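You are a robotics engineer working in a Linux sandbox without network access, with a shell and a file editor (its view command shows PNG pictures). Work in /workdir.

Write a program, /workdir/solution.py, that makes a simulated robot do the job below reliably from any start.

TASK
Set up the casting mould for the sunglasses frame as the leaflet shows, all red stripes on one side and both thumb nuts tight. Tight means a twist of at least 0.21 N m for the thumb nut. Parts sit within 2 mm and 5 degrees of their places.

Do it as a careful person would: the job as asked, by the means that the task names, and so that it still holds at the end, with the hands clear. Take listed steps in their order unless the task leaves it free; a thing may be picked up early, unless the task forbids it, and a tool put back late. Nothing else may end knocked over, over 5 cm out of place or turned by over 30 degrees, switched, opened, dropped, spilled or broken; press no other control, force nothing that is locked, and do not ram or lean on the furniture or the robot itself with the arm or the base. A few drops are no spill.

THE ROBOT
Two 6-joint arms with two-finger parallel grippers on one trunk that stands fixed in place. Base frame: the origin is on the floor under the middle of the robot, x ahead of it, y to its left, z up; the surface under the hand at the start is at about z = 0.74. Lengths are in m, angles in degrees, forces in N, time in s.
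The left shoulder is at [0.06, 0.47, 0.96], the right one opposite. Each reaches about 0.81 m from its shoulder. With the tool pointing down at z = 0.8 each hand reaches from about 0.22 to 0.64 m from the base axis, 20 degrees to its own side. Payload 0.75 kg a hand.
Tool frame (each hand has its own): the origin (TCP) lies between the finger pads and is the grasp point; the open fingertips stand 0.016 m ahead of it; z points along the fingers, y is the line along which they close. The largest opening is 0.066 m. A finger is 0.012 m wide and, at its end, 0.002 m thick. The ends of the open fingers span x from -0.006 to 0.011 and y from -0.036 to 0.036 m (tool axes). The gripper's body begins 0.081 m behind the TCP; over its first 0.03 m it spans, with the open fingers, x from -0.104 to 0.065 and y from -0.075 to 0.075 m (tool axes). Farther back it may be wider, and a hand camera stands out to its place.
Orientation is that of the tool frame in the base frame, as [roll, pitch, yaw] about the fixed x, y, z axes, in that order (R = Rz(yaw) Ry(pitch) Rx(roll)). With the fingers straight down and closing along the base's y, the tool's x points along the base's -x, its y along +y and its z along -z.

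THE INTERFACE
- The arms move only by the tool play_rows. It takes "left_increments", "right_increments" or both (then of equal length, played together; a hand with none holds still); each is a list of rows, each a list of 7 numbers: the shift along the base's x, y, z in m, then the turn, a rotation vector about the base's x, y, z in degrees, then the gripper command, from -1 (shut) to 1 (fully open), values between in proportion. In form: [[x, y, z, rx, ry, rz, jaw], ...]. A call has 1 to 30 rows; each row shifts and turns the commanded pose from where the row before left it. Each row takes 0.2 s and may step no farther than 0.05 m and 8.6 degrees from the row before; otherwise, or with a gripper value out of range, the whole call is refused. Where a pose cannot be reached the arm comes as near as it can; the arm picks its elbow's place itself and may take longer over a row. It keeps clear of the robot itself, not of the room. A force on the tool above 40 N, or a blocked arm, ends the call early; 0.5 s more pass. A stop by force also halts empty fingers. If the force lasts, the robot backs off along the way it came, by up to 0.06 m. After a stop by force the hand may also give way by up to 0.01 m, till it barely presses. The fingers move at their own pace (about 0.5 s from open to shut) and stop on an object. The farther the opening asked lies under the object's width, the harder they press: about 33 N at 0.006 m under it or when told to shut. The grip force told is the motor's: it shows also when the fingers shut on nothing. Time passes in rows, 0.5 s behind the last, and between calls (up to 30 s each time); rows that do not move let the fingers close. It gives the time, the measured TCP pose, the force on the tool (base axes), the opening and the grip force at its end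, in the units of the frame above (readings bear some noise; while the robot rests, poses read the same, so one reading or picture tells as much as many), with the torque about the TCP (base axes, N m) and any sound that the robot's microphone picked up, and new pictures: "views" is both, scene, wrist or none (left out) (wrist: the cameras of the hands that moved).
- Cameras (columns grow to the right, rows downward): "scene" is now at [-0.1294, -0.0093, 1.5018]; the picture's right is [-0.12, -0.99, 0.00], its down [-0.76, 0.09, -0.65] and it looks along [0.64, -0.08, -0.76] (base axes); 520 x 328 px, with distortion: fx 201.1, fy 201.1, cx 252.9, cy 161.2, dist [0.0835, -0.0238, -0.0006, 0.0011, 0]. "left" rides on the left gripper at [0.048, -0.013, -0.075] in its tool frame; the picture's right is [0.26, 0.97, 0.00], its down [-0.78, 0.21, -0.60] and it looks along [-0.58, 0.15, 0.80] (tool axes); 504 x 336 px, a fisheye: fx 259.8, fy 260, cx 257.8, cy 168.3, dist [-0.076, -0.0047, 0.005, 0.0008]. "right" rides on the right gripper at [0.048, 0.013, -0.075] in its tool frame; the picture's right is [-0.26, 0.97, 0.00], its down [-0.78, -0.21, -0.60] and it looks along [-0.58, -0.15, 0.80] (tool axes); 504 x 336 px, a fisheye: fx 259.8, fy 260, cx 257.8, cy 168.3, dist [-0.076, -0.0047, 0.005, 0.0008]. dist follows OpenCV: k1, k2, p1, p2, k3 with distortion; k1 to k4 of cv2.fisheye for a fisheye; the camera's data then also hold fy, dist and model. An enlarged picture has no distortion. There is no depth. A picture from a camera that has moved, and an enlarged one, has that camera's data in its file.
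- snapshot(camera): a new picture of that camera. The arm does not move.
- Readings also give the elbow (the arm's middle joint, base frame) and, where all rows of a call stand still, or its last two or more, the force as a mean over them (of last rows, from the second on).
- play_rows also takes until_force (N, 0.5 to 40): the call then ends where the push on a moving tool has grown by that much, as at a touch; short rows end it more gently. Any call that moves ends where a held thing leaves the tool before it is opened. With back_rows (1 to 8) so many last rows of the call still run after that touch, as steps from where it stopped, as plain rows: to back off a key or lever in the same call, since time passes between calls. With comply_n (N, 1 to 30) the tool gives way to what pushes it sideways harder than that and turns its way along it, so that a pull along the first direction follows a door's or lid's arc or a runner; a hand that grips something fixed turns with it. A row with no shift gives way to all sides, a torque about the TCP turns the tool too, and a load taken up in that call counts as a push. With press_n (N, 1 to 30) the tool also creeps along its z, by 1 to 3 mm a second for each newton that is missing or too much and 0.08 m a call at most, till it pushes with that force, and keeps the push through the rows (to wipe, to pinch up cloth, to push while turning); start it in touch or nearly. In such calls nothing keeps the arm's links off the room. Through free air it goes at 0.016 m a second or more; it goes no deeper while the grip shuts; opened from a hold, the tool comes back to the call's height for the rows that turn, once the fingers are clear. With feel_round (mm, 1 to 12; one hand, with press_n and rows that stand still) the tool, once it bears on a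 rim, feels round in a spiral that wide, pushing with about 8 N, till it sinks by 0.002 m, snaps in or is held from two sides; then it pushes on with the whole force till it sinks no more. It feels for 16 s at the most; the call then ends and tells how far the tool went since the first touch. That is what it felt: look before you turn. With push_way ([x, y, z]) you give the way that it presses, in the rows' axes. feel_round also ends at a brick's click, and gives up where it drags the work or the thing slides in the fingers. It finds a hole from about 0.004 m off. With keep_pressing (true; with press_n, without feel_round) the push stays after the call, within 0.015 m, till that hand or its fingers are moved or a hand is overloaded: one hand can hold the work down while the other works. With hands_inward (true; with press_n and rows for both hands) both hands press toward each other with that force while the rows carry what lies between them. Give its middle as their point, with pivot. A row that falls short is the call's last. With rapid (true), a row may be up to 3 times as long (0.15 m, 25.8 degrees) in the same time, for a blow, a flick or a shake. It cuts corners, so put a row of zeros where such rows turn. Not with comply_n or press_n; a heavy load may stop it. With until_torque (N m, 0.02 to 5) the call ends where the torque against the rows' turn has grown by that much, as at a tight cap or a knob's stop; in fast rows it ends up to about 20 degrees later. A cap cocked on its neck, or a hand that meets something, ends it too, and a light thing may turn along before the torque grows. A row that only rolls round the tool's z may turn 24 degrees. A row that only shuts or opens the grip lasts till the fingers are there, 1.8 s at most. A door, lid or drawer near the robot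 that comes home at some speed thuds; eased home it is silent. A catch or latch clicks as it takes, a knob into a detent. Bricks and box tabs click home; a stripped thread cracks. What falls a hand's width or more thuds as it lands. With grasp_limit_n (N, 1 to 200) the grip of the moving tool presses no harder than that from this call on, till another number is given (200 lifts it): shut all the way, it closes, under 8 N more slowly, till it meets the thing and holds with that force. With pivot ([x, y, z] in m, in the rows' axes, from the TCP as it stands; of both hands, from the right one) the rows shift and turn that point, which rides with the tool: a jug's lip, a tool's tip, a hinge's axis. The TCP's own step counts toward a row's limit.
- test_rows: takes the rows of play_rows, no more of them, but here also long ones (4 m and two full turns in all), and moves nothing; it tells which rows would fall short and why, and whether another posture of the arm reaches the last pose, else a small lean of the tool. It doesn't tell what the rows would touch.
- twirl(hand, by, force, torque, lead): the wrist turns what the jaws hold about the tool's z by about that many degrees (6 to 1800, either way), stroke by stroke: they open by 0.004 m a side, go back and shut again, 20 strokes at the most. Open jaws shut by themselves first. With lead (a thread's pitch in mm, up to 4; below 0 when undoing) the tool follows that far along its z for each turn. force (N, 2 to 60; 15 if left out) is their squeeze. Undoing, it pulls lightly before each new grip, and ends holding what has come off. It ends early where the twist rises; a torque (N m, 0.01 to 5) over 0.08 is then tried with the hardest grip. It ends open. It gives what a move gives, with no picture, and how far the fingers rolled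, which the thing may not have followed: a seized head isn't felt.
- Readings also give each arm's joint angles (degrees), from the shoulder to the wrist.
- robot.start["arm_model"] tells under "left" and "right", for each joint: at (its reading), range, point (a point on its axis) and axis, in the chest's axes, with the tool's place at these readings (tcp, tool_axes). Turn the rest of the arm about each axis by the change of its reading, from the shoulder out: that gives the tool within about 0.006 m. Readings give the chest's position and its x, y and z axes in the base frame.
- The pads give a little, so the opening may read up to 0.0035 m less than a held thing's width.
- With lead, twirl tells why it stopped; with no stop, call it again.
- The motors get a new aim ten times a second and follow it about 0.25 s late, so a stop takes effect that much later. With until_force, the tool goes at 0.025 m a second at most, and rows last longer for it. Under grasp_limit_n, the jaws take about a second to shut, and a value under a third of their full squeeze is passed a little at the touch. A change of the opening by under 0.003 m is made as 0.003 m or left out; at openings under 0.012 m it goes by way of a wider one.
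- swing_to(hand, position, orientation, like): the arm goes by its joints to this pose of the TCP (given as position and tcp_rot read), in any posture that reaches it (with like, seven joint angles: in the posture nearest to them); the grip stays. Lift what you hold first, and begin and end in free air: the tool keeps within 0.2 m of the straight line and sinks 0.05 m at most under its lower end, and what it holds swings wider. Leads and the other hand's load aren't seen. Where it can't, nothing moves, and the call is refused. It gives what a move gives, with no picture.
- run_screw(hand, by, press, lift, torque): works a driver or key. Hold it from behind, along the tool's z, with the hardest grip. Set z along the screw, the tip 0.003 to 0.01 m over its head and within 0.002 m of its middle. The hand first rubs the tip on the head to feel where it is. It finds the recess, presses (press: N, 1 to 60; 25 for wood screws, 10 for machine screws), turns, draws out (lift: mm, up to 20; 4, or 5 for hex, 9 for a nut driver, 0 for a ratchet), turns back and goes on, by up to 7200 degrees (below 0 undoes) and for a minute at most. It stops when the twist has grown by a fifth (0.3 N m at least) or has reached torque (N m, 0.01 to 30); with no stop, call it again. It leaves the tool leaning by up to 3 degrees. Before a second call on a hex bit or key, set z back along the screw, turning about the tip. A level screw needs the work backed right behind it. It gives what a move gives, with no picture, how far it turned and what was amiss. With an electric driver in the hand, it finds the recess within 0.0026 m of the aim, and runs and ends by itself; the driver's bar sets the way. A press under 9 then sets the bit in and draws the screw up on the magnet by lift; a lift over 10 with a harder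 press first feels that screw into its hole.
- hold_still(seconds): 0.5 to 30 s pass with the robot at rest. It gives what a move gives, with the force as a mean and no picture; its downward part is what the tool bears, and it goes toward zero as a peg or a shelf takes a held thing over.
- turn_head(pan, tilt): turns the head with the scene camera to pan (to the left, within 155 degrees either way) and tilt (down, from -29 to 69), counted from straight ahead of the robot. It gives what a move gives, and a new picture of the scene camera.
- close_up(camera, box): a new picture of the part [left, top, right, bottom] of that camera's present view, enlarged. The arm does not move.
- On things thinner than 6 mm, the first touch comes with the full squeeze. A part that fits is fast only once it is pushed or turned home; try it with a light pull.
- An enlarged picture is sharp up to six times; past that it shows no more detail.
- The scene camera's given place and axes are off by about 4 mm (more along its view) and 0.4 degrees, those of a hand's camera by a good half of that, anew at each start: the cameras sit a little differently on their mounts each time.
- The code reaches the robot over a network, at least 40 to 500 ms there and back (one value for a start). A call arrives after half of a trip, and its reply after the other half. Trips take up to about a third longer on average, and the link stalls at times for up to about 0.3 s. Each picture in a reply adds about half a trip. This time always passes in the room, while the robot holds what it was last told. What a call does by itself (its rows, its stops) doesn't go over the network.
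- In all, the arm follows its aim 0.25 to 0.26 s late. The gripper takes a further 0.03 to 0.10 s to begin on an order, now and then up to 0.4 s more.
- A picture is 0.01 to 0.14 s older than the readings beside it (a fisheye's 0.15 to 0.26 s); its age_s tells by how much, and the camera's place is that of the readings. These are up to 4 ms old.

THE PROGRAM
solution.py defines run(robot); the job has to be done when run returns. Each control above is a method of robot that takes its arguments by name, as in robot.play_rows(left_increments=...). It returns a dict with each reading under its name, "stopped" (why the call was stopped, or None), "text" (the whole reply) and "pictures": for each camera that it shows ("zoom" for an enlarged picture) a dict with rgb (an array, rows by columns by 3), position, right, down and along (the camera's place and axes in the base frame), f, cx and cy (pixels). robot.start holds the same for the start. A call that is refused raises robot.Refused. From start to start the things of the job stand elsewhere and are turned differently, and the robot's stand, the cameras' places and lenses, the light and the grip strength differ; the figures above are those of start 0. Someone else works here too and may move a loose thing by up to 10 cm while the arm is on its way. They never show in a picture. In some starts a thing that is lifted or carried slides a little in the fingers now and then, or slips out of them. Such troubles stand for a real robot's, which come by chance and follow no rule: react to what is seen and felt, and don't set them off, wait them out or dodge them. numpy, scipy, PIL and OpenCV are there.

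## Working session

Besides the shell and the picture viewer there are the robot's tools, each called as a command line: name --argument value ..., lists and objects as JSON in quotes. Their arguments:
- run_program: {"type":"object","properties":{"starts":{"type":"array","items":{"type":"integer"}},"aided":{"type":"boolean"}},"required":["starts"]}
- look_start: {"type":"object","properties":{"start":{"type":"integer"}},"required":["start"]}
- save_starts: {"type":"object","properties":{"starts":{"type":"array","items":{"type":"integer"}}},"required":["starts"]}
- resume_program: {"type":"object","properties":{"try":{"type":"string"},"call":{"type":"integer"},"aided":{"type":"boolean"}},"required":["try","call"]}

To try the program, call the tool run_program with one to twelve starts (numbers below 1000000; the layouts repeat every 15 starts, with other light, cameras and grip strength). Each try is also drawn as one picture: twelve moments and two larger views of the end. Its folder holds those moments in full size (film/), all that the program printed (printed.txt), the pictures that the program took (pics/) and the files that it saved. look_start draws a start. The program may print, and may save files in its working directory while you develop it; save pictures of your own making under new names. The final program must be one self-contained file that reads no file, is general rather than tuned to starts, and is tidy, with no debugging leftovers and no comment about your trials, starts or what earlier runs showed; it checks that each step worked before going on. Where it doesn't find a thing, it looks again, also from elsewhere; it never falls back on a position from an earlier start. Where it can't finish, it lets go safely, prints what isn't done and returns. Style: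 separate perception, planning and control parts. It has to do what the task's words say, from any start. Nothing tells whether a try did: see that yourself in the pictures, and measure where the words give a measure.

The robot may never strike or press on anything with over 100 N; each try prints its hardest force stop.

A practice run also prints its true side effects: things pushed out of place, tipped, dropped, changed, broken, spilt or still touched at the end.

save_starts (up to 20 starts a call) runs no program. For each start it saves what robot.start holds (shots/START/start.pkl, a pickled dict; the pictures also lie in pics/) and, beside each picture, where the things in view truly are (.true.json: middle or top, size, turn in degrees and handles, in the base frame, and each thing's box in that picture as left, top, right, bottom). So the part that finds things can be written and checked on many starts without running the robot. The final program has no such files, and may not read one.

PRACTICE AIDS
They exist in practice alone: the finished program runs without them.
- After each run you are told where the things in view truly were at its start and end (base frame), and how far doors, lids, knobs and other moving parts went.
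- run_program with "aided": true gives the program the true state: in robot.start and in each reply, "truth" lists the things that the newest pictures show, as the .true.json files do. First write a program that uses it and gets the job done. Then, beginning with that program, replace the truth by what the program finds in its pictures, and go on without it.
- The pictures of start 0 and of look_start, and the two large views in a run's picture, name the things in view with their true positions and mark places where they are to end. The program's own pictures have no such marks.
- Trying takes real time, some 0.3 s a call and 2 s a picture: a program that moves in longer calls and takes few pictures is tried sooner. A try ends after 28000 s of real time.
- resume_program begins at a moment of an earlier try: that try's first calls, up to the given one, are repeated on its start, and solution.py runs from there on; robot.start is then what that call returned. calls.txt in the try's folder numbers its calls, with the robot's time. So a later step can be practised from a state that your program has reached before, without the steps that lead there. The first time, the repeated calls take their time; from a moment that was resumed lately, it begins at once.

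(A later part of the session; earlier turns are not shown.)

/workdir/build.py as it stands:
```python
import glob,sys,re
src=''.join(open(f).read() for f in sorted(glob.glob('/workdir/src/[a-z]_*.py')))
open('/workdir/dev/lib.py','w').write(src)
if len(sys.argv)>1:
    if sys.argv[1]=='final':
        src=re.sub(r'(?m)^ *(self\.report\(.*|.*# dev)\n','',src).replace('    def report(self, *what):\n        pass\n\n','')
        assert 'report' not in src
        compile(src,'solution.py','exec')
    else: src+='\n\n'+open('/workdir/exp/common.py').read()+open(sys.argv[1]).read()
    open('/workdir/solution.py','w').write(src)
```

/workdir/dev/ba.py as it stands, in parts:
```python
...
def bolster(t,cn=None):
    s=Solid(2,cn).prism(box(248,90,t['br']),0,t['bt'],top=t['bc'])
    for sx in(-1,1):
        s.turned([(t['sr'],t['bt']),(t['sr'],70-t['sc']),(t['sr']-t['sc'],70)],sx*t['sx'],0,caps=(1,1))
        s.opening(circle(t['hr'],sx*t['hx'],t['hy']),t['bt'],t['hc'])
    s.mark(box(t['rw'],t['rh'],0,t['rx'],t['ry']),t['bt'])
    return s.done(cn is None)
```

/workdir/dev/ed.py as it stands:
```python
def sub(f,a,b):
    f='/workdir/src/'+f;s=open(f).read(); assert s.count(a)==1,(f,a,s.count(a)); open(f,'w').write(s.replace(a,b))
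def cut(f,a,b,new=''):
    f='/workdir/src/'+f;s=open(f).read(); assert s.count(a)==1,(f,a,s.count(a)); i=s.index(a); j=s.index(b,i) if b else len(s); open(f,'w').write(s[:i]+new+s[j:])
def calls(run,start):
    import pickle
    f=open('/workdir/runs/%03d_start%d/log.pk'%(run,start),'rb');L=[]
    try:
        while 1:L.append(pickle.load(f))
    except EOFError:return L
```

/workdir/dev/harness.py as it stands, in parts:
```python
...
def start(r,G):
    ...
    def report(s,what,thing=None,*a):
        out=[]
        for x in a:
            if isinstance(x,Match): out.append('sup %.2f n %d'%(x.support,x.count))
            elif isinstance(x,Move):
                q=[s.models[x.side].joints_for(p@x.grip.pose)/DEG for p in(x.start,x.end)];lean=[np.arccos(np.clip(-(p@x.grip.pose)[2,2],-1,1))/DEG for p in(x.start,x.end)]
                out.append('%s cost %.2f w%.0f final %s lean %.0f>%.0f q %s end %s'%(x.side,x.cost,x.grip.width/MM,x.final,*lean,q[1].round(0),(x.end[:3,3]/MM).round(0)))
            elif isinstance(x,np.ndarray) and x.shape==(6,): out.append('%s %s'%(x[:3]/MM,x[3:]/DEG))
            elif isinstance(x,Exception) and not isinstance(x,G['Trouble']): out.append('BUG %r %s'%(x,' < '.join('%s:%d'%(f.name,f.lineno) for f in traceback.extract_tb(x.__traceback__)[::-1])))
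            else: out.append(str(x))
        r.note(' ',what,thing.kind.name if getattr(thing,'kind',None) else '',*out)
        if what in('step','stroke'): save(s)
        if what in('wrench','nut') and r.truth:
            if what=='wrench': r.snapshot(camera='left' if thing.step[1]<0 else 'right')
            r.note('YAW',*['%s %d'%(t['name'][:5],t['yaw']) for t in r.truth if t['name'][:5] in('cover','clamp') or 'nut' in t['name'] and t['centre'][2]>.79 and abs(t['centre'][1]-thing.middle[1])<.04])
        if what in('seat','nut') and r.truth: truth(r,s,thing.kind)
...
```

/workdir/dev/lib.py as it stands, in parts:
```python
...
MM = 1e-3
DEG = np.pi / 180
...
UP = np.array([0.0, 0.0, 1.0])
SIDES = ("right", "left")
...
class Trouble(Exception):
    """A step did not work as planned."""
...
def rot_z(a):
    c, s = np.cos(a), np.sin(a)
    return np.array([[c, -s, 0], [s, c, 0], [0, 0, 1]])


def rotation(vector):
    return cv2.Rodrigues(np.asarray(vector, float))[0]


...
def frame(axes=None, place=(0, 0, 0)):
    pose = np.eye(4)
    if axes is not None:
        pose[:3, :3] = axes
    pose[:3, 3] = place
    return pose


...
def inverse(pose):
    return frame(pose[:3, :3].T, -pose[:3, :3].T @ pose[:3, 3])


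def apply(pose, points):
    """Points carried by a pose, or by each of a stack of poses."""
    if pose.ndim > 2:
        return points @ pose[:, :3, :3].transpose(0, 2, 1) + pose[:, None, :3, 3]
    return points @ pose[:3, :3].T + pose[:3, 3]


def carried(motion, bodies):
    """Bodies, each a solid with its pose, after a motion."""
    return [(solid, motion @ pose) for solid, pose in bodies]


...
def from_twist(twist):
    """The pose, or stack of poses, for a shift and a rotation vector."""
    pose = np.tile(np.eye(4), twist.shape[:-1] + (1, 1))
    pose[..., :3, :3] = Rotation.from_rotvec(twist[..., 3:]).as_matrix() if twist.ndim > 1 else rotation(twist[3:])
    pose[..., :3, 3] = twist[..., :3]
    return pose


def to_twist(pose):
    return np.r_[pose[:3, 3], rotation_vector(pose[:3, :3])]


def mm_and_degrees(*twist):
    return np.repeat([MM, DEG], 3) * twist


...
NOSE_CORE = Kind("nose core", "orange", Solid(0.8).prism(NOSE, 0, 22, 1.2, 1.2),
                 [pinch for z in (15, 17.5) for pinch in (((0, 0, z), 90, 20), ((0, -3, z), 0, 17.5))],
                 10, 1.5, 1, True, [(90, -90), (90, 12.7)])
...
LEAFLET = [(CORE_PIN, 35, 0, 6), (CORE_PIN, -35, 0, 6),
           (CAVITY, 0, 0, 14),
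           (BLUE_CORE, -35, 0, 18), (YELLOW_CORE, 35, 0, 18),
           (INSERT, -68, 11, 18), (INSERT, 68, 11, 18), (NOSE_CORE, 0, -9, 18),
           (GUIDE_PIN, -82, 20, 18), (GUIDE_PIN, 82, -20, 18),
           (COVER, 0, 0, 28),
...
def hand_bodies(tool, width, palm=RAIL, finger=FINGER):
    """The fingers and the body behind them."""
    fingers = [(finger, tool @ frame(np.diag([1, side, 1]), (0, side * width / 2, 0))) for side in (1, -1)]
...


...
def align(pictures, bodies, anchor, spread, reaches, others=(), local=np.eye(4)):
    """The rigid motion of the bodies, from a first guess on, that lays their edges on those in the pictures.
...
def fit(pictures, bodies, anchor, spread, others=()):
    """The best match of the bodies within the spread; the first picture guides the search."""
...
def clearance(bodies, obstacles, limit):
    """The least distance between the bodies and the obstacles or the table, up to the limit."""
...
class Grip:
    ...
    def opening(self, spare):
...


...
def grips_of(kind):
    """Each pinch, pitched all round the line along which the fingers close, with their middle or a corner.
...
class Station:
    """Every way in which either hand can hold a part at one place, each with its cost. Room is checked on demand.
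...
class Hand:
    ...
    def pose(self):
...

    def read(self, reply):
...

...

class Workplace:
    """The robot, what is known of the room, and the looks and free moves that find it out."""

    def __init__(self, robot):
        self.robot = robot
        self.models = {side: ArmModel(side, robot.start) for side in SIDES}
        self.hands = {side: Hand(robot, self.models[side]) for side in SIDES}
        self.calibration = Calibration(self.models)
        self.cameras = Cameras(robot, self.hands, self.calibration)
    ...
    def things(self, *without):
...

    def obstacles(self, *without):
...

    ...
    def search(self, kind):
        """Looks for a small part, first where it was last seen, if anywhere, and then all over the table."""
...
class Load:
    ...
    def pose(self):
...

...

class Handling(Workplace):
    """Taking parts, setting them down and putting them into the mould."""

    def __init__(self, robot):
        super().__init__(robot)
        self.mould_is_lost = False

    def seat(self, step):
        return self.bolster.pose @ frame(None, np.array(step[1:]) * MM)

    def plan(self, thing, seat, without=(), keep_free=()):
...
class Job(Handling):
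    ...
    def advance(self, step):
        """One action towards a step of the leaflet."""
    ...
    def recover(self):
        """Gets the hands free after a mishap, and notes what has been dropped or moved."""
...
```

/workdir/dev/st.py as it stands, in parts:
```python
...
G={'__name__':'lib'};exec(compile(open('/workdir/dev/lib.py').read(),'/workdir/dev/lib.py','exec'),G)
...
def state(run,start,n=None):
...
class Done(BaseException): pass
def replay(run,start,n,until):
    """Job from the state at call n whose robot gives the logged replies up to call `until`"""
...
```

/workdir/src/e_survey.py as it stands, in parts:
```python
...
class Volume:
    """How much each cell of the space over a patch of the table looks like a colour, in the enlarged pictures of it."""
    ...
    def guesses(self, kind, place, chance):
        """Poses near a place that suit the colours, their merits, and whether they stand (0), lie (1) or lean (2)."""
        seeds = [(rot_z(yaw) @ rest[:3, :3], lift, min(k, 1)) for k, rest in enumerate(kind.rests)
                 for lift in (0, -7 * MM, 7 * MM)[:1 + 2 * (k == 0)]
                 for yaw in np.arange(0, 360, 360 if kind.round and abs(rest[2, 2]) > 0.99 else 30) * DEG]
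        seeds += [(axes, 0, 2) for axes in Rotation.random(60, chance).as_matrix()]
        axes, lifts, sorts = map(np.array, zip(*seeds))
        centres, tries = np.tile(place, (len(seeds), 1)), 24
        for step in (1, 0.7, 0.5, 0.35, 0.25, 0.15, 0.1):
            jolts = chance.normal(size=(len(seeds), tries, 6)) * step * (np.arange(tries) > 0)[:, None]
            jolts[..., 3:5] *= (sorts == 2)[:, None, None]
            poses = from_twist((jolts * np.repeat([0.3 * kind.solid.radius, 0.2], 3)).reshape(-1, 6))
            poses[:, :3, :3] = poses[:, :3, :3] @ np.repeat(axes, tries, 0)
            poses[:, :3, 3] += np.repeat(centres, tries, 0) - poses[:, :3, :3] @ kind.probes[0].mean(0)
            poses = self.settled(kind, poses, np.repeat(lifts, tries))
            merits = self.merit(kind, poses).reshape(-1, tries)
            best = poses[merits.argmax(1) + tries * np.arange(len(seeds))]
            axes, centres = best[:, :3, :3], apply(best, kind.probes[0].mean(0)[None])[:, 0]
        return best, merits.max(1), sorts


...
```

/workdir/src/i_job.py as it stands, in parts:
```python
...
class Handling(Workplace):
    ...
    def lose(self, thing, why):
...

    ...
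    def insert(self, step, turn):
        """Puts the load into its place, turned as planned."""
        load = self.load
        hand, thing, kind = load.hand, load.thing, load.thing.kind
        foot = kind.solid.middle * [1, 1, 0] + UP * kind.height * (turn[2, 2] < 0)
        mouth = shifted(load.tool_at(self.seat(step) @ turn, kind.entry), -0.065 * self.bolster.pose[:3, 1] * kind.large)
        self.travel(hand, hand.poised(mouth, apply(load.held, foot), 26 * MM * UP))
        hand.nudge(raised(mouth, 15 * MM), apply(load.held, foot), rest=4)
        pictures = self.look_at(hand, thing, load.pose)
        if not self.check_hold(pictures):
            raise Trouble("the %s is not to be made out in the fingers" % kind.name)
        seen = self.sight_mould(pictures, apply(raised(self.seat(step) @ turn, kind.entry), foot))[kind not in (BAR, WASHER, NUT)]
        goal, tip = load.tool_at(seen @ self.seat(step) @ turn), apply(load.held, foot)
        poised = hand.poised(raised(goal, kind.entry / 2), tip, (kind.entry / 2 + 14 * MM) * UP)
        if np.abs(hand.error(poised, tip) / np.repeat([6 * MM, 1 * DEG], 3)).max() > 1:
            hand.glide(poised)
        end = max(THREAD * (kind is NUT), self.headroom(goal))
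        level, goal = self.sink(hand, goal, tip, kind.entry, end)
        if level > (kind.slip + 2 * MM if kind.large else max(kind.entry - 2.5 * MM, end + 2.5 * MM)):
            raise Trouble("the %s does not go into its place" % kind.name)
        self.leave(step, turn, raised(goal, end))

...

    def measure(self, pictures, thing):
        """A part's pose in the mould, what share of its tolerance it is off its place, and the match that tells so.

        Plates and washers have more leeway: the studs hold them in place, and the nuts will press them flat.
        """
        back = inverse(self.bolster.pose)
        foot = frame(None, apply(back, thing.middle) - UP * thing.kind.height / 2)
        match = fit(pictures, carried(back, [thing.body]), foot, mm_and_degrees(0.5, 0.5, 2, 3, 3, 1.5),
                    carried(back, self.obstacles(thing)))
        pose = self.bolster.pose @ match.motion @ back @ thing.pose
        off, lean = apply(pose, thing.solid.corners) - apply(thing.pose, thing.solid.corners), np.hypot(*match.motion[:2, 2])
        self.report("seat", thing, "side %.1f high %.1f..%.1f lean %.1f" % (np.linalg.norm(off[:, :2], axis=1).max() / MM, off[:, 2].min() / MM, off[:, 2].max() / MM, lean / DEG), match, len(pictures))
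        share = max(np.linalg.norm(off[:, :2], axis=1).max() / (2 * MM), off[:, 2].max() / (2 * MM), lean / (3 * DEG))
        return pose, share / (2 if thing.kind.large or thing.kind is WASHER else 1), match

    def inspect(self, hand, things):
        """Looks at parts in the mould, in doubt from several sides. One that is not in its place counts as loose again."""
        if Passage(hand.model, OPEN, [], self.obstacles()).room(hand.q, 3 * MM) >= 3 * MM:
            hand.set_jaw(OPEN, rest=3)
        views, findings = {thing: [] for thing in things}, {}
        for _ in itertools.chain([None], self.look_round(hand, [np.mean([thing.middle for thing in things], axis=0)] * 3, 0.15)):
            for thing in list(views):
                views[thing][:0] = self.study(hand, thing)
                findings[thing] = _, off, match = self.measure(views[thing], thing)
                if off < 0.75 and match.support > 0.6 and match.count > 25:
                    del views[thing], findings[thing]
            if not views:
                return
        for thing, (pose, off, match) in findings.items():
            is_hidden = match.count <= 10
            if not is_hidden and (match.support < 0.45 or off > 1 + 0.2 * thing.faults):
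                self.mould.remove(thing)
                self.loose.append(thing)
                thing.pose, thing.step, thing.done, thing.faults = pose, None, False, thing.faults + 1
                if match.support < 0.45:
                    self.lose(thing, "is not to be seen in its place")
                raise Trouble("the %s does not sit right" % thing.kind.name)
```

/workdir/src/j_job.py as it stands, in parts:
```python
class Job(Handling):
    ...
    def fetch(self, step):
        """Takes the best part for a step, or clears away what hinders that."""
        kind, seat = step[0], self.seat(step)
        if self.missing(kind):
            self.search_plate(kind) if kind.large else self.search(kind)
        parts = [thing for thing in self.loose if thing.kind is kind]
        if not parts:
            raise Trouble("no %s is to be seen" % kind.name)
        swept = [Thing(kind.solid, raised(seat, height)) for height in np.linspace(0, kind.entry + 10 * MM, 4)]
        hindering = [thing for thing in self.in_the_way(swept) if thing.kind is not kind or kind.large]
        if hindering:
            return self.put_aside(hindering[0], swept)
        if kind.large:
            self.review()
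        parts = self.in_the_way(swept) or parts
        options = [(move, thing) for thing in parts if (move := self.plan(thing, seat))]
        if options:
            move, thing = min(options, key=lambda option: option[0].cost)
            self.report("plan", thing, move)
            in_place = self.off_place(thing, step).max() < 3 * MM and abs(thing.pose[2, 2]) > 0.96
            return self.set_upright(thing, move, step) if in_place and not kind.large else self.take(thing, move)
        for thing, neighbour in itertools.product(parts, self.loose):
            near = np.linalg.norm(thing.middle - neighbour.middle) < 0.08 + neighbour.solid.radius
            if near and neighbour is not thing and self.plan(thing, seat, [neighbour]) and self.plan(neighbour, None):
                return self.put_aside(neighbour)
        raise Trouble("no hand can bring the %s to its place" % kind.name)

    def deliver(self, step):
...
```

```bash
cd /workdir && cat src/g_control.py
```

```text
# ======================================================================================
# Control
# ======================================================================================

class Hand:
    """Moves one arm to true poses, making up for the sag and friction of its joints.

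    A joint sticks until its aim leads it by a certain play, which grows with the load that it bears.
    """

    SAG = np.array([0, 0.18, 0.1, 0.3, 0.3, 0]) * DEG
    PLAY = np.array([0.12, 0.55, 0.36, 0.1, 0.11, 0.15]) * DEG
    PLAY_BY_LOAD = np.array([0, 0.065, 0, 0, 0, 0]) * DEG
    IDLE_LEAD = np.array([0.7, 0.75, 0, 0.7, 0.7, 0.7])

    def __init__(self, robot, model):
        self.robot, self.model, self.side = robot, model, model.side
        self.jaw = OPEN
        self.read(robot.start)
        self.command = raised(model.forward(self.q), 7 * MM)

    @property
    def pose(self):
        return self.model.true_pose(self.q)

    def read(self, reply):
        axes = Rotation.from_euler("xyz", reply[self.side + "_tcp_rot"], degrees=True).as_matrix()
        self.q = self.model.backward(frame(axes, reply[self.side + "_position"]))
        self.width = reply[self.side + "_width"]
        self.force = np.array(reply[self.side + "_contact_force"])  # dev
        self.torque = np.array(reply[self.side + "_ft_torque"])

    def band(self, q):
        """The aim at which the joints rest here without friction, and their play to either side of it."""
        load = self.model.load(q)
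        return q - self.SAG * load, self.PLAY + self.PLAY_BY_LOAD * np.abs(load)

    def play(self, commands, rest=0, **options):
        """Runs through commanded poses, a row each, and tells why it was stopped, if it was."""
        rows, jaw = [], 2 * self.jaw / OPEN - 1
        for command in commands:
            shift = command[:3, 3] - self.command[:3, 3]
            turn = rotation_vector(command[:3, :3] @ self.command[:3, :3].T) / DEG
            parts = int(max(np.linalg.norm(shift) / 0.049, np.linalg.norm(turn) / 8.5)) + 1
            rows += [[*(shift / parts), *(turn / parts), jaw]] * parts
            self.command = command
        rows += [[0.0] * 6 + [jaw]] * rest
        for first in range(0, len(rows), 30):
            reply = self.robot.play_rows(**{self.side + "_increments": rows[first:first + 30]}, **options)
            self.read(reply)
            if reply["stopped"] or "out of reach" in reply["text"]:
                self.command = self.model.forward(self.q)
                if not (reply["stopped"] and "until_torque" in options):
                    raise Trouble("the %s arm was stopped: %s" % (self.side, reply["stopped"] or "out of reach"))
                return reply["stopped"]
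        return None

    def follow(self, path, rest=0, free=True, **options):
        """Runs through joint angles, a row each. Where a joint turns back, its play is taken up first."""
        start = last = self.q
        middle, play = self.band(last)
        lead = (self.model.backward(self.command) - middle) / play
        gentle = np.abs(np.diff([start, *path], axis=0)).max() < 2 * DEG
        travels, aims = np.ptp([start, *path], axis=0) > 0.03 * DEG, []
        idle = self.IDLE_LEAD + np.eye(6)[ELBOW] * (0 if free else 9)
        for q in path:
            wanted = np.where(travels & (np.abs(q - last) > 0.002 * DEG), np.sign(q - last), np.clip(lead, -idle, idle))
            if gentle and (np.abs(wanted - lead) * play).max() > 0.5 * DEG:
                aims += [middle + play * (lead + (wanted - lead) * share) for share in (0.55, 0.9)]
            last, lead = q, wanted
            middle, play = self.band(q)
            aims.append(middle + play * lead)
        stopped = self.play([self.model.forward(aim) for aim in aims], rest, **options)
        if free and not stopped:
            self.learn(aims[-1], lead, self.q - start)
        return stopped

    def learn(self, aim, lead, moved):
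        """Corrects the belief about the commanded pose by where the joints came to rest in free air."""
        middle, play = self.band(self.q)
        slid = (moved * lead >= 0) & (np.abs(moved) > np.where(np.abs(lead) == 1, 0.04, 0.12) * DEG)
        aim = np.where(slid, (aim + middle + play * np.sign(moved)) / 2, np.clip(aim, middle - play, middle + play))
        self.command = self.model.forward(aim)

    def sweep(self, *goals, rest=0):
        """Goes by the joints through these joint angles."""
        path = [self.q]
        for goal in goals:
            ends = [self.model.forward(q)[:3, 3] for q in (path[-1], goal)]
            count = int(max(np.abs(goal - path[-1]).max() / (7 * DEG), np.linalg.norm(ends[1] - ends[0]) / 0.035)) + 2
            shares = np.linspace(0, 1, count + 1)[1:]
            path += list(path[-1] + np.outer((shares + (1 - np.cos(np.pi * shares)) / 2) / 2, goal - path[-1]))
        return self.follow(path[1:], rest)

    def glide(self, goal, step=5 * MM, rest=0, free=True):
        """Goes on a straight line to a true pose."""
        return self.follow(self.model.joints_for(np.array(between(self.pose, goal, step))), rest, free)

    def error(self, goal, point):
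        """How far a point that rides with the tool is from where it should be, and how far the tool is turned."""
        return np.r_[apply(self.pose, point) - apply(goal, point), rotation_vector(self.pose[:3, :3] @ goal[:3, :3].T)]

    def poised(self, goal, point, offset):
        """A pose off the goal from which the elbow need not move to get there."""
        return self.model.true_pose(self.model.posture(shifted(goal, offset), point, self.model.joints_for(goal), [ELBOW]))

    def nudge(self, goal, point, rest=1, free=True):
        """A short, slow move with the elbow still. The shoulder does not turn back for a small error of height.

        Where something holds the point up, the wrist would push it outward; so it aims inward when it may touch.
        """
        error, arm = self.error(goal, point), apply(goal, point) - self.model.shoulder
        if not free:
            goal = shifted(goal, 0.4 * max(error[2], 0) * arm[2] * arm * [1, 1, 0] / (arm[:2] @ arm[:2]))
        target = self.model.posture(goal, point, self.q, [ELBOW, SHOULDER][:1 + (-3 * MM < error[2] < 0.8 * MM)])
        count = int(np.linalg.norm(error[:3]) / (1.5 * MM)) + 1
        return self.follow(np.linspace(self.q, target, count + 1)[1:], rest, free)

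    def settle(self, goal, point, tolerance, free=True):
        """Nudges until the point is over its goal."""
        for _ in range(6):
            self.nudge(goal, point, free=free)
            error = self.error(goal, point)
            if np.hypot(*error[:2]) < tolerance and error[2] < 1.5 * MM:
                break

    def bear(self, goals, point, force):
        """Pushes down with this force while the light joints lead the point through the goals, and stops pushing."""
        points, axes, tool = self.model.chain(self.q)
        push = -force * self.SAG * np.cross(axes, apply(tool, point) - points)[:, 2]
        before, last, aims = self.model.backward(self.command), self.q, []
        for goal in goals:
            q = self.model.posture(goal, point, self.q, [ELBOW, SHOULDER])
            middle, play = self.band(q)
            aim = middle + play * (np.clip((q - last) / (0.03 * DEG), -1, 1) + np.eye(6)[SHOULDER])
            last, aim[ELBOW] = q, before[ELBOW]
            aims.append(aim + push)
        count = int(force / 4) + 3
        aims = [*np.linspace(before, aims[0], count)[1:-1], *aims, aims[-1], *np.linspace(aims[-1], aims[-1] - push, count)[:-1]]
        self.play([self.model.forward(aim) for aim in [*aims, aim]])

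    def roll(self, goal, point, rows):
        """Turns to a pose by the wrist alone. Gives the twist that is then read, the joints' friction included."""
        self.follow(np.linspace(self.q, self.model.posture(goal, point, self.q, [0, SHOULDER, ELBOW]), rows + 1)[1:], 0, False)
        return self.torque[2]

    def ease(self):
        """Stops pushing."""
        middle, play = self.band(self.q)
        self.play([self.model.forward(np.clip(self.model.backward(self.command), middle - 0.8 * play, middle + 0.8 * play))], 1)

    def set_jaw(self, width, rest=1, **options):
        self.jaw = float(np.clip(width, 0, OPEN))
        return self.play([], rest, **options)
```

```bash
cd /workdir/dev && cat > n1.py <<'EOF'
from st import *
import time
for start,n in ((115,497),(108,729)):
    J=state(35,start,n)
    t=[x for x in J.loose if x.kind is NOSE_CORE][0];step=LEAFLET[7]
    rel=inverse(J.seat(step))@t.pose
    print(start,'middle off',(apply(rel,t.solid.middle)-t.solid.middle)/MM,'axis',rel[:3,2],'x',rel[:3,0])
    obs=J.obstacles(t);grips=grips_of(NOSE_CORE)
    models=[J.models[s] for s in SIDES]
    S=Station(models,NOSE_CORE,grips,t.pose,obs)
    res=[]
    for g in np.flatnonzero(np.isfinite(S.costs[0].min(1))):
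        for a in np.flatnonzero(np.isfinite(S.costs[0,g])):
            tool=S.poses[a]@grips[g].pose
            c=[clearance(hand_bodies(tool,grips[g].opening(sp*MM),None),obs,3*MM) for sp in (3,)]
            res.append((c[0]/MM,g,a,S.costs[0,g,a],grips[g].width/MM,apply(grips[g].pose,grips[g].point)/MM,grips[g].point/MM,np.arccos(-tool[2,2])/DEG))
    res.sort(key=lambda r:-r[0])
    for r in res[:6]: print(r)
    print('clearance of part',clearance([t.body],obs,3*MM)/MM)
EOF
time python3 n1.py; python3 ins.py "blue|yell" 30 31 32 34 35 | awk '{print}' | grep -v "home \[[ -][0-9. -]* [ -][01]\.[0-9 ]\]" | cut -c1-200 | head -30
```

```text
115 middle off [-2.76 -1.7   4.24] axis [ 0.12 -0.97  0.2 ] x [0.88 0.2  0.44]
(np.float64(-2.3880882356191893), np.int64(1096), np.int64(0), np.float32(0.72681946), 17.5, array([ 0. , -3. , 17.5]), array([ 1.5,  0. , 15.5]), np.float64(26.174830694796555))
(np.float64(-2.402813624973731), np.int64(926), np.int64(0), np.float32(0.67434084), 17.5, array([ 0. , -3. , 17.5]), array([ 6.5,  0. , 15.5]), np.float64(26.17483069479657))
(np.float64(-2.5107998135737044), np.int64(1095), np.int64(0), np.float32(0.7510799), 17.5, array([ 0. , -3. , 17.5]), array([ 4. ,  0. , 15.5]), np.float64(26.174830694796555))
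(np.float64(-2.5255252029282462), np.int64(924), np.int64(0), np.float32(0.6874723), 17.5, array([ 0. , -3. , 17.5]), array([ 4. ,  0. , 15.5]), np.float64(26.17483069479657))
(np.float64(-2.5257345370535025), np.int64(931), np.int64(0), np.float32(0.6761936), 17.5, array([ 0. , -3. , 17.5]), array([ 1.5,  0. , 15.5]), np.float64(26.83104668899263))
(np.float64(-2.557985142787144), np.int64(1091), np.int64(0), np.float32(0.75579), 17.5, array([ 0. , -3. , 17.5]), array([ 6.5,  0. , 15.5]), np.float64(26.83104668899263))
clearance of part -6.917927215279507
108 middle off [-3.95 -1.71  5.36] axis [ 0.18 -0.97  0.15] x [0.94 0.21 0.26]
(np.float64(-0.18529629286699772), np.int64(937), np.int64(0), np.float32(0.31353575), 17.5, array([ 0. , -3. , 17.5]), array([ 1.5,  0. , 15.5]), np.float64(25.533074719483146))
(np.float64(-0.19908179162119072), np.int64(355), np.int64(0), np.float32(1.273803), 17.5, array([ 0., -3., 15.]), array([ 1.5,  0. , 15.5]), np.float64(18.43687858613748))
(np.float64(-0.2542339309269271), np.int64(515), np.int64(0), np.float32(1.7000899), 17.5, array([ 0., -3., 15.]), array([ 6.5,  0. , 15.5]), np.float64(18.436878586137503))
(np.float64(-0.2794038853767156), np.int64(930), np.int64(0), np.float32(0.93860763), 17.5, array([ 0. , -3. , 17.5]), array([ 4. ,  0. , 15.5]), np.float64(18.43687858613748))
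(np.float64(-0.2890311301429905), np.int64(1085), np.int64(0), np.float32(0.4628105), 17.5, array([ 0. , -3. , 17.5]), array([ 6.5,  0. , 15.5]), np.float64(25.533074719483146))
(np.float64(-0.32768441108775753), np.int64(1139), np.int64(1), np.float32(0.8419294), 17.5, array([ 0. , -3. , 17.5]), array([ 6.5,  0. , 15.5]), np.float64(52.514904111846256))
clearance of part -6.380787105289874
18  324 yello r w38 l 0 q2 56 near [-0.3  0.2] sink [ 0.6  0.  14.8] bears 1 home [0.1 0.1 0.7] 
 0  331 yello r w38 l 0 q2 75 near [0.1 0.1] sink [ 0.2 -1.  14.3] bears 5 home [0.7 0.4 0.8] 
 9  299 yello r w38 l 1 q2 75 near [ 0.1 -0. ] sink [-0.2  0.2 15. ] bears 6 home   not go into its place
107  312 blue  r w38 l 5 q2 56 near [-1.5  1.3] sink [-1.  -0.3 15.4] bears 6 home   not go into its place
106  334 yello r w38 l 0 q2 85 near [-0.1 -0.4] sink [-2.6 -0.3  9.6] bears 0 home [0.1 0.4 0.1] 
108  397 yello r w38 l 7 q2 60 near [1.1 1. ] sink [ 2.6  0.5 15.5] bears 6 home   not go into its place
115  276 blue  r w38 l 0 q2 66 near [0.2 0.2] sink [-1.2  0.3 11.7] bears 0 home [0.9 0.1 0.1] 
115  311 yello r w38 l 0 q2 85 near [ 0.3 -0.2] sink [-0.   0.9 15.4] bears 6 home   not go into its place
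real	0m0.952s
user	0m0.932s
sys	0m0.105s
```

```bash
cd /workdir/dev && cat > n2.py <<'EOF'
from st import *
import pickle
W=G['Workplace'];H=G['Handling']
out={}
for start,n,until in ((115,434,480),(108,667,713)):
    J=replay(35,start,n,until)
    keep={}
    m0=H.measure
    def measure(s,pictures,thing):
        keep['v']=list(pictures);keep['t']=thing;keep['pose']=thing.pose.copy();keep['B']=s.bolster.pose.copy();keep['obs']=carried(inverse(s.bolster.pose),s.obstacles(thing))
        return m0(s,pictures,thing)
    H.measure=measure
    try:
        while 1: J.advance(LEAFLET[7])
    except Trouble as e: print('trouble',e)
    except Done: print('done')
    H.measure=m0
    t=keep['t'];back=inverse(keep['B']);pose=back@keep['pose']
    foot=frame(None,apply(pose,t.solid.middle)-UP*t.kind.height/2)
    import time
    for sp in ((0.5,0.5,2,3,3,1.5),(1.5,1.5,2.5,8,8,3),(1,1,2,10,10,3),(2,2,3,12,12,5)):
      for k in (0,2,4,6):
        t0=time.time();v=keep['v'][k:]
        m=fit(v,[(t.solid,pose)],foot,mm_and_degrees(*sp),keep['obs']);tw=to_twist(inverse(foot)@m.motion@foot)
        print(start,sp,len(v),tw[:3]/MM,tw[3:]/DEG,'sup %.2f n %d'%(m.support,m.count),'%.1fs'%(time.time()-t0))
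    m=fit(keep['v'],[(t.solid,pose)],foot,mm_and_degrees(1.5,1.5,2.5,8,8,3),keep['obs'])
    out[start]=keep['B']@m.motion@pose
pickle.dump(out,open('n2.pk','wb'))
EOF
time python3 n2.py
```

```text
trouble the nose core is not to be seen in its place
115 (0.5, 0.5, 2, 3, 3, 1.5) 8 [-0.56 -0.46  1.48] [-0.02 -2.68  0.44] sup 0.28 n 1095 0.3s
115 (0.5, 0.5, 2, 3, 3, 1.5) 6 [-0.18 -0.41 -0.94] [-0.2  -0.02 -0.63] sup 0.28 n 798 0.2s
115 (0.5, 0.5, 2, 3, 3, 1.5) 4 [-0.09 -0.53  0.97] [-0.12  1.21  1.05] sup 0.29 n 543 0.2s
115 (0.5, 0.5, 2, 3, 3, 1.5) 2 [-0.1  -0.53  0.07] [-0.11  0.75  0.92] sup 0.35 n 269 0.1s
115 (1.5, 1.5, 2.5, 8, 8, 3) 8 [ 0.45 -0.18  2.85] [  0.22 -19.68   2.66] sup 0.46 n 1107 0.3s
115 (1.5, 1.5, 2.5, 8, 8, 3) 6 [ 3.2  -0.36  4.26] [  0.39 -30.92   0.18] sup 0.73 n 776 0.3s
115 (1.5, 1.5, 2.5, 8, 8, 3) 4 [ 0.82 -0.04  3.13] [  1.28 -20.95   1.06] sup 0.51 n 529 0.2s
115 (1.5, 1.5, 2.5, 8, 8, 3) 2 [0.24 0.16 2.54] [  1.92 -19.37   0.77] sup 0.55 n 281 0.1s
115 (1, 1, 2, 10, 10, 3) 8 [ 0.79 -0.27  3.01] [  0.01 -20.72   2.42] sup 0.45 n 1077 0.3s
115 (1, 1, 2, 10, 10, 3) 6 [ 1.65 -0.15  2.84] [  0.4  -25.56   1.1 ] sup 0.49 n 798 0.3s
115 (1, 1, 2, 10, 10, 3) 4 [ 3.38 -0.46  4.6 ] [  0.11 -31.05   0.49] sup 0.74 n 527 0.2s
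115 (1, 1, 2, 10, 10, 3) 2 [0.4  0.2  2.52] [  2.01 -20.18   0.78] sup 0.54 n 286 0.1s
115 (2, 2, 3, 12, 12, 5) 8 [ 3.2  -0.35  4.25] [  0.4  -30.92   0.18] sup 0.61 n 1029 0.3s
115 (2, 2, 3, 12, 12, 5) 6 [ 3.21 -0.36  4.25] [  0.39 -30.94   0.17] sup 0.73 n 777 0.3s
115 (2, 2, 3, 12, 12, 5) 4 [ 3.39 -0.47  4.62] [  0.09 -31.08   0.51] sup 0.74 n 525 0.2s
115 (2, 2, 3, 12, 12, 5) 2 [ 3.27 -0.39  4.4 ] [  0.38 -30.92   0.29] sup 0.76 n 260 0.1s
trouble the nose core does not go into its placeTraceback (most recent call last):
  File "/workdir/dev/n2.py", line 18, in <module>
    t=keep['t'];back=inverse(keep['B']);pose=back@keep['pose']
      ~~~~^^^^^
KeyError: 't'

real	0m12.530s
user	0m12.397s
sys	0m0.284s
```

```bash
cd /workdir/dev && cat > n3.py <<'EOF'
from st import *
import time
for start,n in ((115,480),(108,713)):
  for tw in ([3.3,-.4,4.4,0.3,-31,0.3],[-3.3,-.4,4.4,0.3,31,0.3],[0.5,0,2.5,0,-16,0]):
    J=state(35,start,n)
    t=J.lost[NOSE_CORE];step=LEAFLET[7];J.loose.append(t)
    t.pose=J.seat(step)@from_twist(np.array(tw)*np.repeat([MM,DEG],3))
    obs=J.obstacles(t);grips=grips_of(NOSE_CORE)
    t0=time.time();m=J.plan(t,J.seat(step))
    print(start,tw,'clear %.1f'%(clearance([t.body],obs,3*MM)/MM),None if m is None else (m.side,m.cost,m.final,m.grip.width,apply(m.grip.pose,m.grip.point)/MM,m.grip.point/MM,np.arccos(-(m.start@m.grip.pose)[2,2])/DEG),'%.1fs'%(time.time()-t0))
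    if m is None:
        for nb in J.mould[3:]:
            print('   without',nb.kind.name,bool(J.plan(t,J.seat(step),[nb])),bool(J.plan(nb,None)))
EOF
time python3 n3.py
```

```text
115 [3.3, -0.4, 4.4, 0.3, -31, 0.3] clear -7.0 ('right', np.float64(2.2093942165374756), True, 0.02, array([ 0. ,  0. , 17.5]), array([ 1.5,  0. , 15.5]), np.float64(16.0020926251252)) 0.5s
115 [-3.3, -0.4, 4.4, 0.3, 31, 0.3] clear -7.0 ('right', np.float64(2.2539584636688232), True, 0.02, array([ 0. ,  0. , 17.5]), array([ 6.5,  0. , 15.5]), np.float64(21.002507411028326)) 0.4s
115 [0.5, 0, 2.5, 0, -16, 0] clear -6.9 ('right', np.float64(1.3568236827850342), True, 0.02, array([ 0. ,  0. , 17.5]), array([ 1.5,  0. , 15.5]), np.float64(10.999999999999993)) 0.5s
108 [3.3, -0.4, 4.4, 0.3, -31, 0.3] clear -7.0 ('right', np.float64(2.183009386062622), False, 0.02, array([ 0.,  0., 15.]), array([ 6.5,  0. , 15.5]), np.float64(9.001550057358982)) 1.1s
108 [-3.3, -0.4, 4.4, 0.3, 31, 0.3] clear -7.0 ('right', np.float64(2.2726516723632812), False, 0.02, array([ 0.,  0., 15.]), array([ 6.5,  0. , 15.5]), np.float64(6.0105211180435925)) 1.1s
108 [0.5, 0, 2.5, 0, -16, 0] clear -6.9 ('right', np.float64(1.7589712142944336), True, 0.02, array([ 0. ,  0. , 17.5]), array([ 4. ,  0. , 15.5]), np.float64(8.999999999999984)) 0.4s
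real	0m4.673s
user	0m4.675s
sys	0m0.111s
```

```bash
cd /workdir/dev && cat > ins2.py <<'EOF'
import sys;sys.argv=[sys.argv[0],'zzz']+sys.argv[1:]
exec(open('ins.py').read())
import collections
C=collections.defaultdict(lambda:[0,0,0,[]])
for r in rows:
    if not r['ev']: continue
    c=C[r['name']];h=[e for k,e in r['ev'] if k=='home'];last=[e for k,e in r['ev'] if k in('sink','bear')][-1]
    c[0]+=1
    if h: c[1]+=1
    elif 'its place' in r.get('bad','') and 'not go' in r['bad']: c[2]+=1
    else: c[3].append('%s:%d z%.1f %s'%(r['st'],r['n'],last[2],r.get('bad','ok')))
for k,c in C.items(): print(k,'n',c[0],'home',c[1],'nogo',c[2],'|',' | '.join(c[3]))
print()
for r in rows:
    if r.get('bad') and 'not go' not in r['bad']: print(r['st'],r['n'],r['name'],r['bad'],[ (k,e[2]) for k,e in r['ev'][-2:]])
EOF
python3 ins2.py 30 31 32 34 35 | sed 's/np.float64//g' | cut -c1-420
```

```text
Traceback (most recent call last):
  File "/workdir/dev/ins2.py", line 7, in <module>
    c=C[r['name']];h=[e for k,e in r['ev'] if k=='home'];last=[e for k,e in r['ev'] if k in('sink','bear')][-1]
                                                              ~~~~~~~~~~~~~~~~~~~~~~~~~~~~~~~~~~~~~~~~~~~~~^^^^
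IndexError: list index out of range
```

```bash
cd /workdir/dev && sed -i "s/last=\[e for k,e in r\['ev'\] if k in('sink','bear')\]/last=[e for k,e in r['ev'] if k in('near','sink','bear')]/" ins2.py && python3 ins2.py 30 31 32 34 35 | sed 's/np.float64//g' | cut -c1-520
```

```text
core pin n 67 home 62 nogo 5 | 
cavity plate n 32 home 29 nogo 1 | 4:225 z2.5 ok | 111:252 z1.8 ok
blue lens core n 32 home 31 nogo 1 | 
yellow lens core n 34 home 31 nogo 3 | 
hinge insert n 67 home 61 nogo 6 | 
nose core n 30 home 27 nogo 0 | 10:505 z3.5 ok | 108:681 z4.4 o be seen in its place | 115:447 z4.4 o be seen in its place
guide pin n 74 home 56 nogo 18 | 
cover plate n 30 home 30 nogo 0 | 
clamp bar n 31 home 26 nogo 2 | 29:624 z1.7 ok | 105:698 z1.8 ok | 112:689 z1.6 ok
washer n 59 home 54 nogo 1 | 9:823 z19.3 s now the measured one | 9:1147 z5.8 her does not sit right | 9:1208 z3.6 her does not sit right | 9:1257 z4.8 ok
thumb nut n 55 home 54 nogo 1 | 
funnel n 28 home 26 nogo 2 | 
riser n 58 home 51 nogo 6 | 9:2270 z1.9 ok

10 353 hinge insert ert does not sit right [('centre', (-0.98)), ('centre', (-0.97))]
9 362 hinge insert ert does not sit right [('sink', (1.35)), ('home', (0.45))]
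9 823 washer s now the measured one [('sink', (22.02)), ('bear', (19.32))]
9 1147 washer her does not sit right [('bear', (5.85)), ('centre', (5.75))]
9 1208 washer her does not sit right [('bear', (4.06)), ('bear', (3.56))]
0 372 hinge insert ert does not sit right [('bear', (0.54)), ('home', (0.43))]
12 817 clamp bar bar does not sit right [('sink', (2.95)), ('home', (0.74))]
5 357 hinge insert ert does not sit right [('bear', (1.35)), ('home', (1.06))]
7 2247 riser ld is not where it was []
7 2262 riser ld is not where it was []
7 2276 riser ld is not where it was [('centre', (-2.56)), ('centre', (-3.06))]
9 346 hinge insert ert does not sit right [('centre', (-0.15)), ('centre', (-0.15))]
26 1369 funnel s now the measured one [('sink', (1.26)), ('home', (0.5))]
109 285 blue lens core s now the measured one []
109 424 hinge insert ert does not sit right [('centre', (1.29)), ('centre', (1.29))]
109 648 cover plate s now the measured one []
110 623 cover plate ate does not sit right [('sink', (0.87)), ('home', (-0.16))]
110 969 cover plate ate does not sit right [('bear', (0.54)), ('home', (0.56))]
108 365 yellow lens core s now the measured one []
108 455 hinge insert ert does not sit right [('sink', (0.94)), ('home', (0.71))]
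108 681 nose core o be seen in its place [('bear', (4.57)), ('bear', (4.38))]
115 447 nose core o be seen in its place [('centre', (4.43)), ('centre', (4.43))]
```

```bash
cd /workdir && cat > /tmp/e3.py <<'EOF'
import sys;sys.path.insert(0,'/workdir/dev')
from ed import *
sub('i_job.py',"if level > (kind.slip + 2 * MM if kind.large else max(kind.entry - 2.5 * MM, end + 2.5 * MM)):","if level > (kind.slip + 2 * MM if kind.large else end + 2.5 * MM):")
sub('i_job.py',"def measure(self, pictures, thing):","def measure(self, pictures, thing, doubt=1):")
sub('i_job.py',"foot, mm_and_degrees(0.5, 0.5, 2, 3, 3, 1.5),","foot, doubt * mm_and_degrees(0.5, 0.5, 2, 3, 3, 1.5),")
cut('i_job.py',"        for thing, (pose, off, match) in findings.items():\n",None,'''        for thing, (pose, off, match) in findings.items():
            is_hidden, is_there = match.count <= 10, match.support > 0.45
            if is_hidden or is_there and off < 1 + 0.2 * thing.faults:
                continue
            if not is_there:
                pose, _, match = self.measure(views[thing], thing, doubt=4)
            self.mould.remove(thing)
            self.loose.append(thing)
            thing.pose, thing.step, thing.done, thing.faults = pose, None, False, thing.faults + 1
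            if not is_there and match.support < 0.55:
                self.lose(thing, "is not to be seen in its place")
            raise Trouble("the %s does not sit right" % thing.kind.name)
''')
sub('j_job.py','''        raise Trouble("no hand can bring the %s to its place" % kind.name)
''','''        self.lose(parts[0], "lies where no hand can take it")
''')
EOF
python3 /tmp/e3.py && python3 build.py && cd dev && cat d6.py | head -60; ls ../runs/*/data.pk | wc -l
```

```text
from ds import *
import sys,time
cv2.setNumThreads(1)
def go(st):
    D=dataset(st);W=whites_of(D);c=D['boards'][0][:2,3];TR=aligned_truth(D);ch=np.random.default_rng(0)
    known=[Thing(board_shape(),D['boards'][0]),Thing(bolster_shape(),D['bolster'],colours=['pale','red'])]
    known+=TableMap(D['table']).uprights(D['bolster'],known+[Thing(board_shape(),D['boards'][1])])
    V={};found=[];t0=time.time();out=[];ims=[];sc={True:[],False:[]}
    for K,n in ((BLUE_CORE,1),(YELLOW_CORE,1),(FUNNEL,1),(NOSE_CORE,1),(NUT,2),(INSERT,2),(WASHER,2),(RISER,2),(CORE_PIN,2),(GUIDE_PIN,2)):
        t=time.time()
        v=Volume(D['close'],W,c-.2,c+.2,K.colour,known+found)
        o=sorted(pick_out(K,n,v,D['close'],known+found,ch),key=lambda o:-o[0]);N=len(o)
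        for k in range(n+1):
            if not o: break
            s,p,sup,m,cnt=o[0];T=Thing(K.solid,p,K);o=[a for a in o if np.linalg.norm(apply(a[1],K.solid.middle)-T.middle)>min(K.solid.radius*1.2,.02)]
            tr=[u for u in TR if KN[u['name']] is K];u=min(tr,key=lambda u:np.linalg.norm(u['centre']-T.middle)) if tr else None
            tilt=np.arccos(abs(p[2,2]) if len(K.alike)>len(K.turns) else p[2,2])/DEG
            ok=u is not None and np.linalg.norm(T.middle-u['centre'])<.004 and abs(tilt-u['tilt'])<5 or (K is NUT and st in (3,7) and k<n and s>.9)
            sc[k<n].append((round(float(s),2),K.name[:6]))
            if (k<n)!=ok or (k<n and s<.7) or (k==n and s>.72): out.append('%d %-9s %s score %.2f sup %.2f col %.2f n%d tilt %.0f'%(st,K.name[:9],'-' if k<n else 'x',s,sup,m,cnt,tilt)+(' | %d d %s'%(u['tilt'],((T.middle-u['centre'])/MM).round(1)) if u else '')+' at %s'%T.middle)
            if k<n and (not ok or s<.7):
                for cc,Tt in ((T.middle,T),)+(((u['centre'],None),) if u and not ok else ()):
                    row=[]
                    for P in D['close'][::-1]:
                        if P.inside(P.pixels(cc),10) and not P.blocked(cc[None])[0]:
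                            im=P.data['rgb'].copy()
                            if Tt:
                                for a,b in P.edge_points([T.body])[1][::2]: im[int(round(b)),int(round(a))]=(255,0,255)
                            z=int(P.focal[0]/np.linalg.norm(P.eye-cc)*.07)
                            row.append(cv2.resize(cv2.getRectSubPix(im,(z,z),tuple(map(float,P.pixels(cc)))),(160,160),interpolation=cv2.INTER_CUBIC))
                    row=(row[-4:]+[np.zeros((160,160,3),np.uint8)]*4)[:4];cv2.putText(row[0],'%d %s'%(st,K.name[:8] if Tt else 'truth'),(3,14),0,.5,(0,255,255),1);ims+=row
            if k<n: found.append(T)
    out.append('%d total %.0f'%(st,time.time()-t0)+' min true %s max false %s'%(min(sc[True]),max(sc[False])))
    pickle.dump([(f.kind.name,f.pose) for f in found],open(f'found{st}.pk','wb'))
    return '\n'.join(out),ims
if __name__=='__main__':
    from multiprocessing import Pool
    I=[]
    for r,ims in Pool(2).imap(go,map(int,sys.argv[1:])): print(r);I+=ims
    mont(I[:144],cols=12)
13
```

```bash
cd /workdir/dev && cat > n4.py <<'EOF'
from st import *
import time,sys
W=G['Workplace']
def grab(run,start,n,until):
    J=replay(run,start,n,until);keep={}
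    def po(s,kinds,pictures,centre):
        keep.update(p=pictures,c=centre);raise Done()
    o=W.pick_out;W.pick_out=po
    try:
        if J.is_upset: J.recover()
        J.search(NOSE_CORE)
    except Done: pass
    W.pick_out=o
    return J,keep['p'],keep['c']
for start,n,until in ((115,480,497),(108,713,729)):
    J,P,c=grab(35,start,n,until)
    V=Volume(P,J.tints,c[:2]-.2,c[:2]+.2,'orange',J.things())
    for seed in range(5):
        t0=time.time();F=G['pick_out'](NOSE_CORE,1,V,P,J.things(),np.random.default_rng(seed))
        for t in F:
            rel=inverse(J.seat(LEAFLET[7]))@t.pose
            m=align(P,[t.body],frame(None,t.middle),mm_and_degrees(1,1,1,1,1,1),(2,),J.obstacles())
            print(start,len(P),'off',(apply(rel,t.solid.middle)-t.solid.middle)/MM,'axis',rel[:3,2],'sup %.2f'%m.support,'clear %.1f'%(clearance([t.body],[x.body for x in J.things() if x.solid.radius<.05],3*MM)/MM),'%.1fs'%(time.time()-t0))
        if not F: print(start,'none')
EOF
python3 n4.py
cd .. && cp src/e_survey.py /tmp/e_survey.bak && python3 - <<'EOF'
import sys;sys.path.insert(0,'/workdir/dev')
from ed import *
sub('e_survey.py',"""        seeds += [(axes, 0, 2) for axes in Rotation.random(60, chance).as_matrix()]
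""","""        seeds += [(axes, 0, 2) for axes in Rotation.random(60, chance).as_matrix()]
        seeds += [(rotation(chance.normal(size=3) * 0.3) @ rot_z(yaw), -7 * MM, 2) for yaw in np.arange(0, 360, 15) * DEG]
""")
EOF
python3 build.py && cd dev && echo with seeds && python3 n4.py
```

```text
115 7 off [-2.77 -1.68  4.26] axis [ 0.12 -0.97  0.2 ] sup 0.56 clear -0.3 3.6s
115 7 off [-4.04 -1.46  4.58] axis [ 0.2  -0.98  0.07] sup 0.56 clear -0.2 3.7s
115 7 off [-3.5  -1.59  4.76] axis [ 0.16 -0.98  0.15] sup 0.52 clear -0.6 3.9s
115 7 off [-2.76 -1.69  4.24] axis [ 0.12 -0.97  0.21] sup 0.56 clear -0.4 3.9s
115 7 off [-1.87  0.06  2.51] axis [ 0.51  0.01 -0.86] sup 0.71 clear 0.6 4.0s
108 7 off [-4.57 -0.75  2.17] axis [-0.11 -0.99  0.09] sup 0.60 clear -0.1 2.3s
108 7 off [-2.35 -0.2   2.59] axis [-0.39  0.01  0.92] sup 0.75 clear 0.9 2.2s
108 7 off [-2.34 -0.21  2.6 ] axis [-0.39  0.02  0.92] sup 0.75 clear 0.9 2.3s
108 7 off [-3.93 -1.7   5.25] axis [ 0.17 -0.97  0.15] sup 0.58 clear -0.2 2.6s
108 7 off [-3.94 -1.25  2.77] axis [-0.09 -0.99  0.14] sup 0.59 clear -0.3 2.3s
with seeds
115 7 off [-1.91  0.09  2.5 ] axis [-0.51 -0.01  0.86] sup 0.71 clear 0.6 4.2s
115 7 off [-1.86  0.06  2.51] axis [-0.51 -0.01  0.86] sup 0.71 clear 0.6 4.2s
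115 7 off [-1.87  0.06  2.51] axis [ 0.51  0.01 -0.86] sup 0.71 clear 0.6 4.2s
115 7 off [-1.86  0.06  2.51] axis [-0.51 -0.01  0.86] sup 0.71 clear 0.6 4.0s
115 7 off [-1.86  0.06  2.51] axis [-0.51 -0.01  0.86] sup 0.71 clear 0.6 3.9s
108 7 off [-2.21 -0.24  2.66] axis [-0.4   0.02  0.92] sup 0.74 clear 0.9 2.4s
108 7 off [-2.2  -0.24  2.67] axis [-0.4   0.02  0.92] sup 0.74 clear 0.9 2.4s
108 7 off [-2.21 -0.24  2.66] axis [-0.4   0.02  0.92] sup 0.74 clear 0.9 2.5s
108 7 off [-2.21 -0.24  2.66] axis [-0.4   0.02  0.92] sup 0.74 clear 0.9 2.4s
108 7 off [-2.21 -0.24  2.66] axis [-0.4   0.02  0.92] sup 0.74 clear 0.9 2.3s
```

```bash
cd /workdir/dev && sed -n 1,60p ../exp/common.py; python3 - <<'EOF'
import sys
sys.path.insert(0,'/workdir/dev')
from ed import calls
L=calls(35,115);print(L[0].keys(),L[0]['name'],list(L[0]['r'].keys())[:30]);print([c['name'][:5] for c in L[:90]])
EOF
```

```text
import sys,pickle,json,os; sys.path.insert(0,'/workdir/dev')
from rec import guarded
import harness
def run(robot): guarded(robot,lambda r:body(harness.start(r,globals()),r))
dict_keys(['name', 'tag', 'r']) start ['stopped', 'text', 'time', 'left_position', 'left_tcp_rot', 'left_contact_force', 'left_ft_torque', 'left_width', 'left_grasp_force', 'left_joint angles', 'left_elbow', 'right_position', 'right_tcp_rot', 'right_contact_force', 'right_ft_torque', 'right_width', 'right_grasp_force', 'right_joint angles', 'right_elbow', 'chest position', 'chest axes', 'head pan, tilt', 'pictures', 'arm_model']
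['start', 'play_', 'play_', 'turn_', 'snaps', 'close', 'close', 'close', 'close', 'close', 'close', 'play_', 'snaps', 'play_', 'snaps', 'play_', 'snaps', 'play_', 'snaps', 'play_', 'snaps', 'play_', 'snaps', 'play_', 'snaps', 'play_', 'snaps', 'play_', 'play_', 'snaps', 'close', 'play_', 'snaps', 'close', 'play_', 'snaps', 'close', 'play_', 'snaps', 'close', 'play_', 'snaps', 'close', 'play_', 'snaps', 'close', 'play_', 'snaps', 'close', 'play_', 'snaps', 'close', 'play_', 'play_', 'snaps', 'close', 'play_', 'snaps', 'close', 'play_', 'snaps', 'close', 'play_', 'play_', 'snaps', 'close', 'play_', 'snaps', 'close', 'play_', 'snaps', 'close', 'play_', 'snaps', 'close', 'play_', 'snaps', 'close', 'play_', 'snaps', 'close', 'play_', 'close', 'close', 'close', 'close', 'play_', 'snaps', 'play_', 'play_']
```

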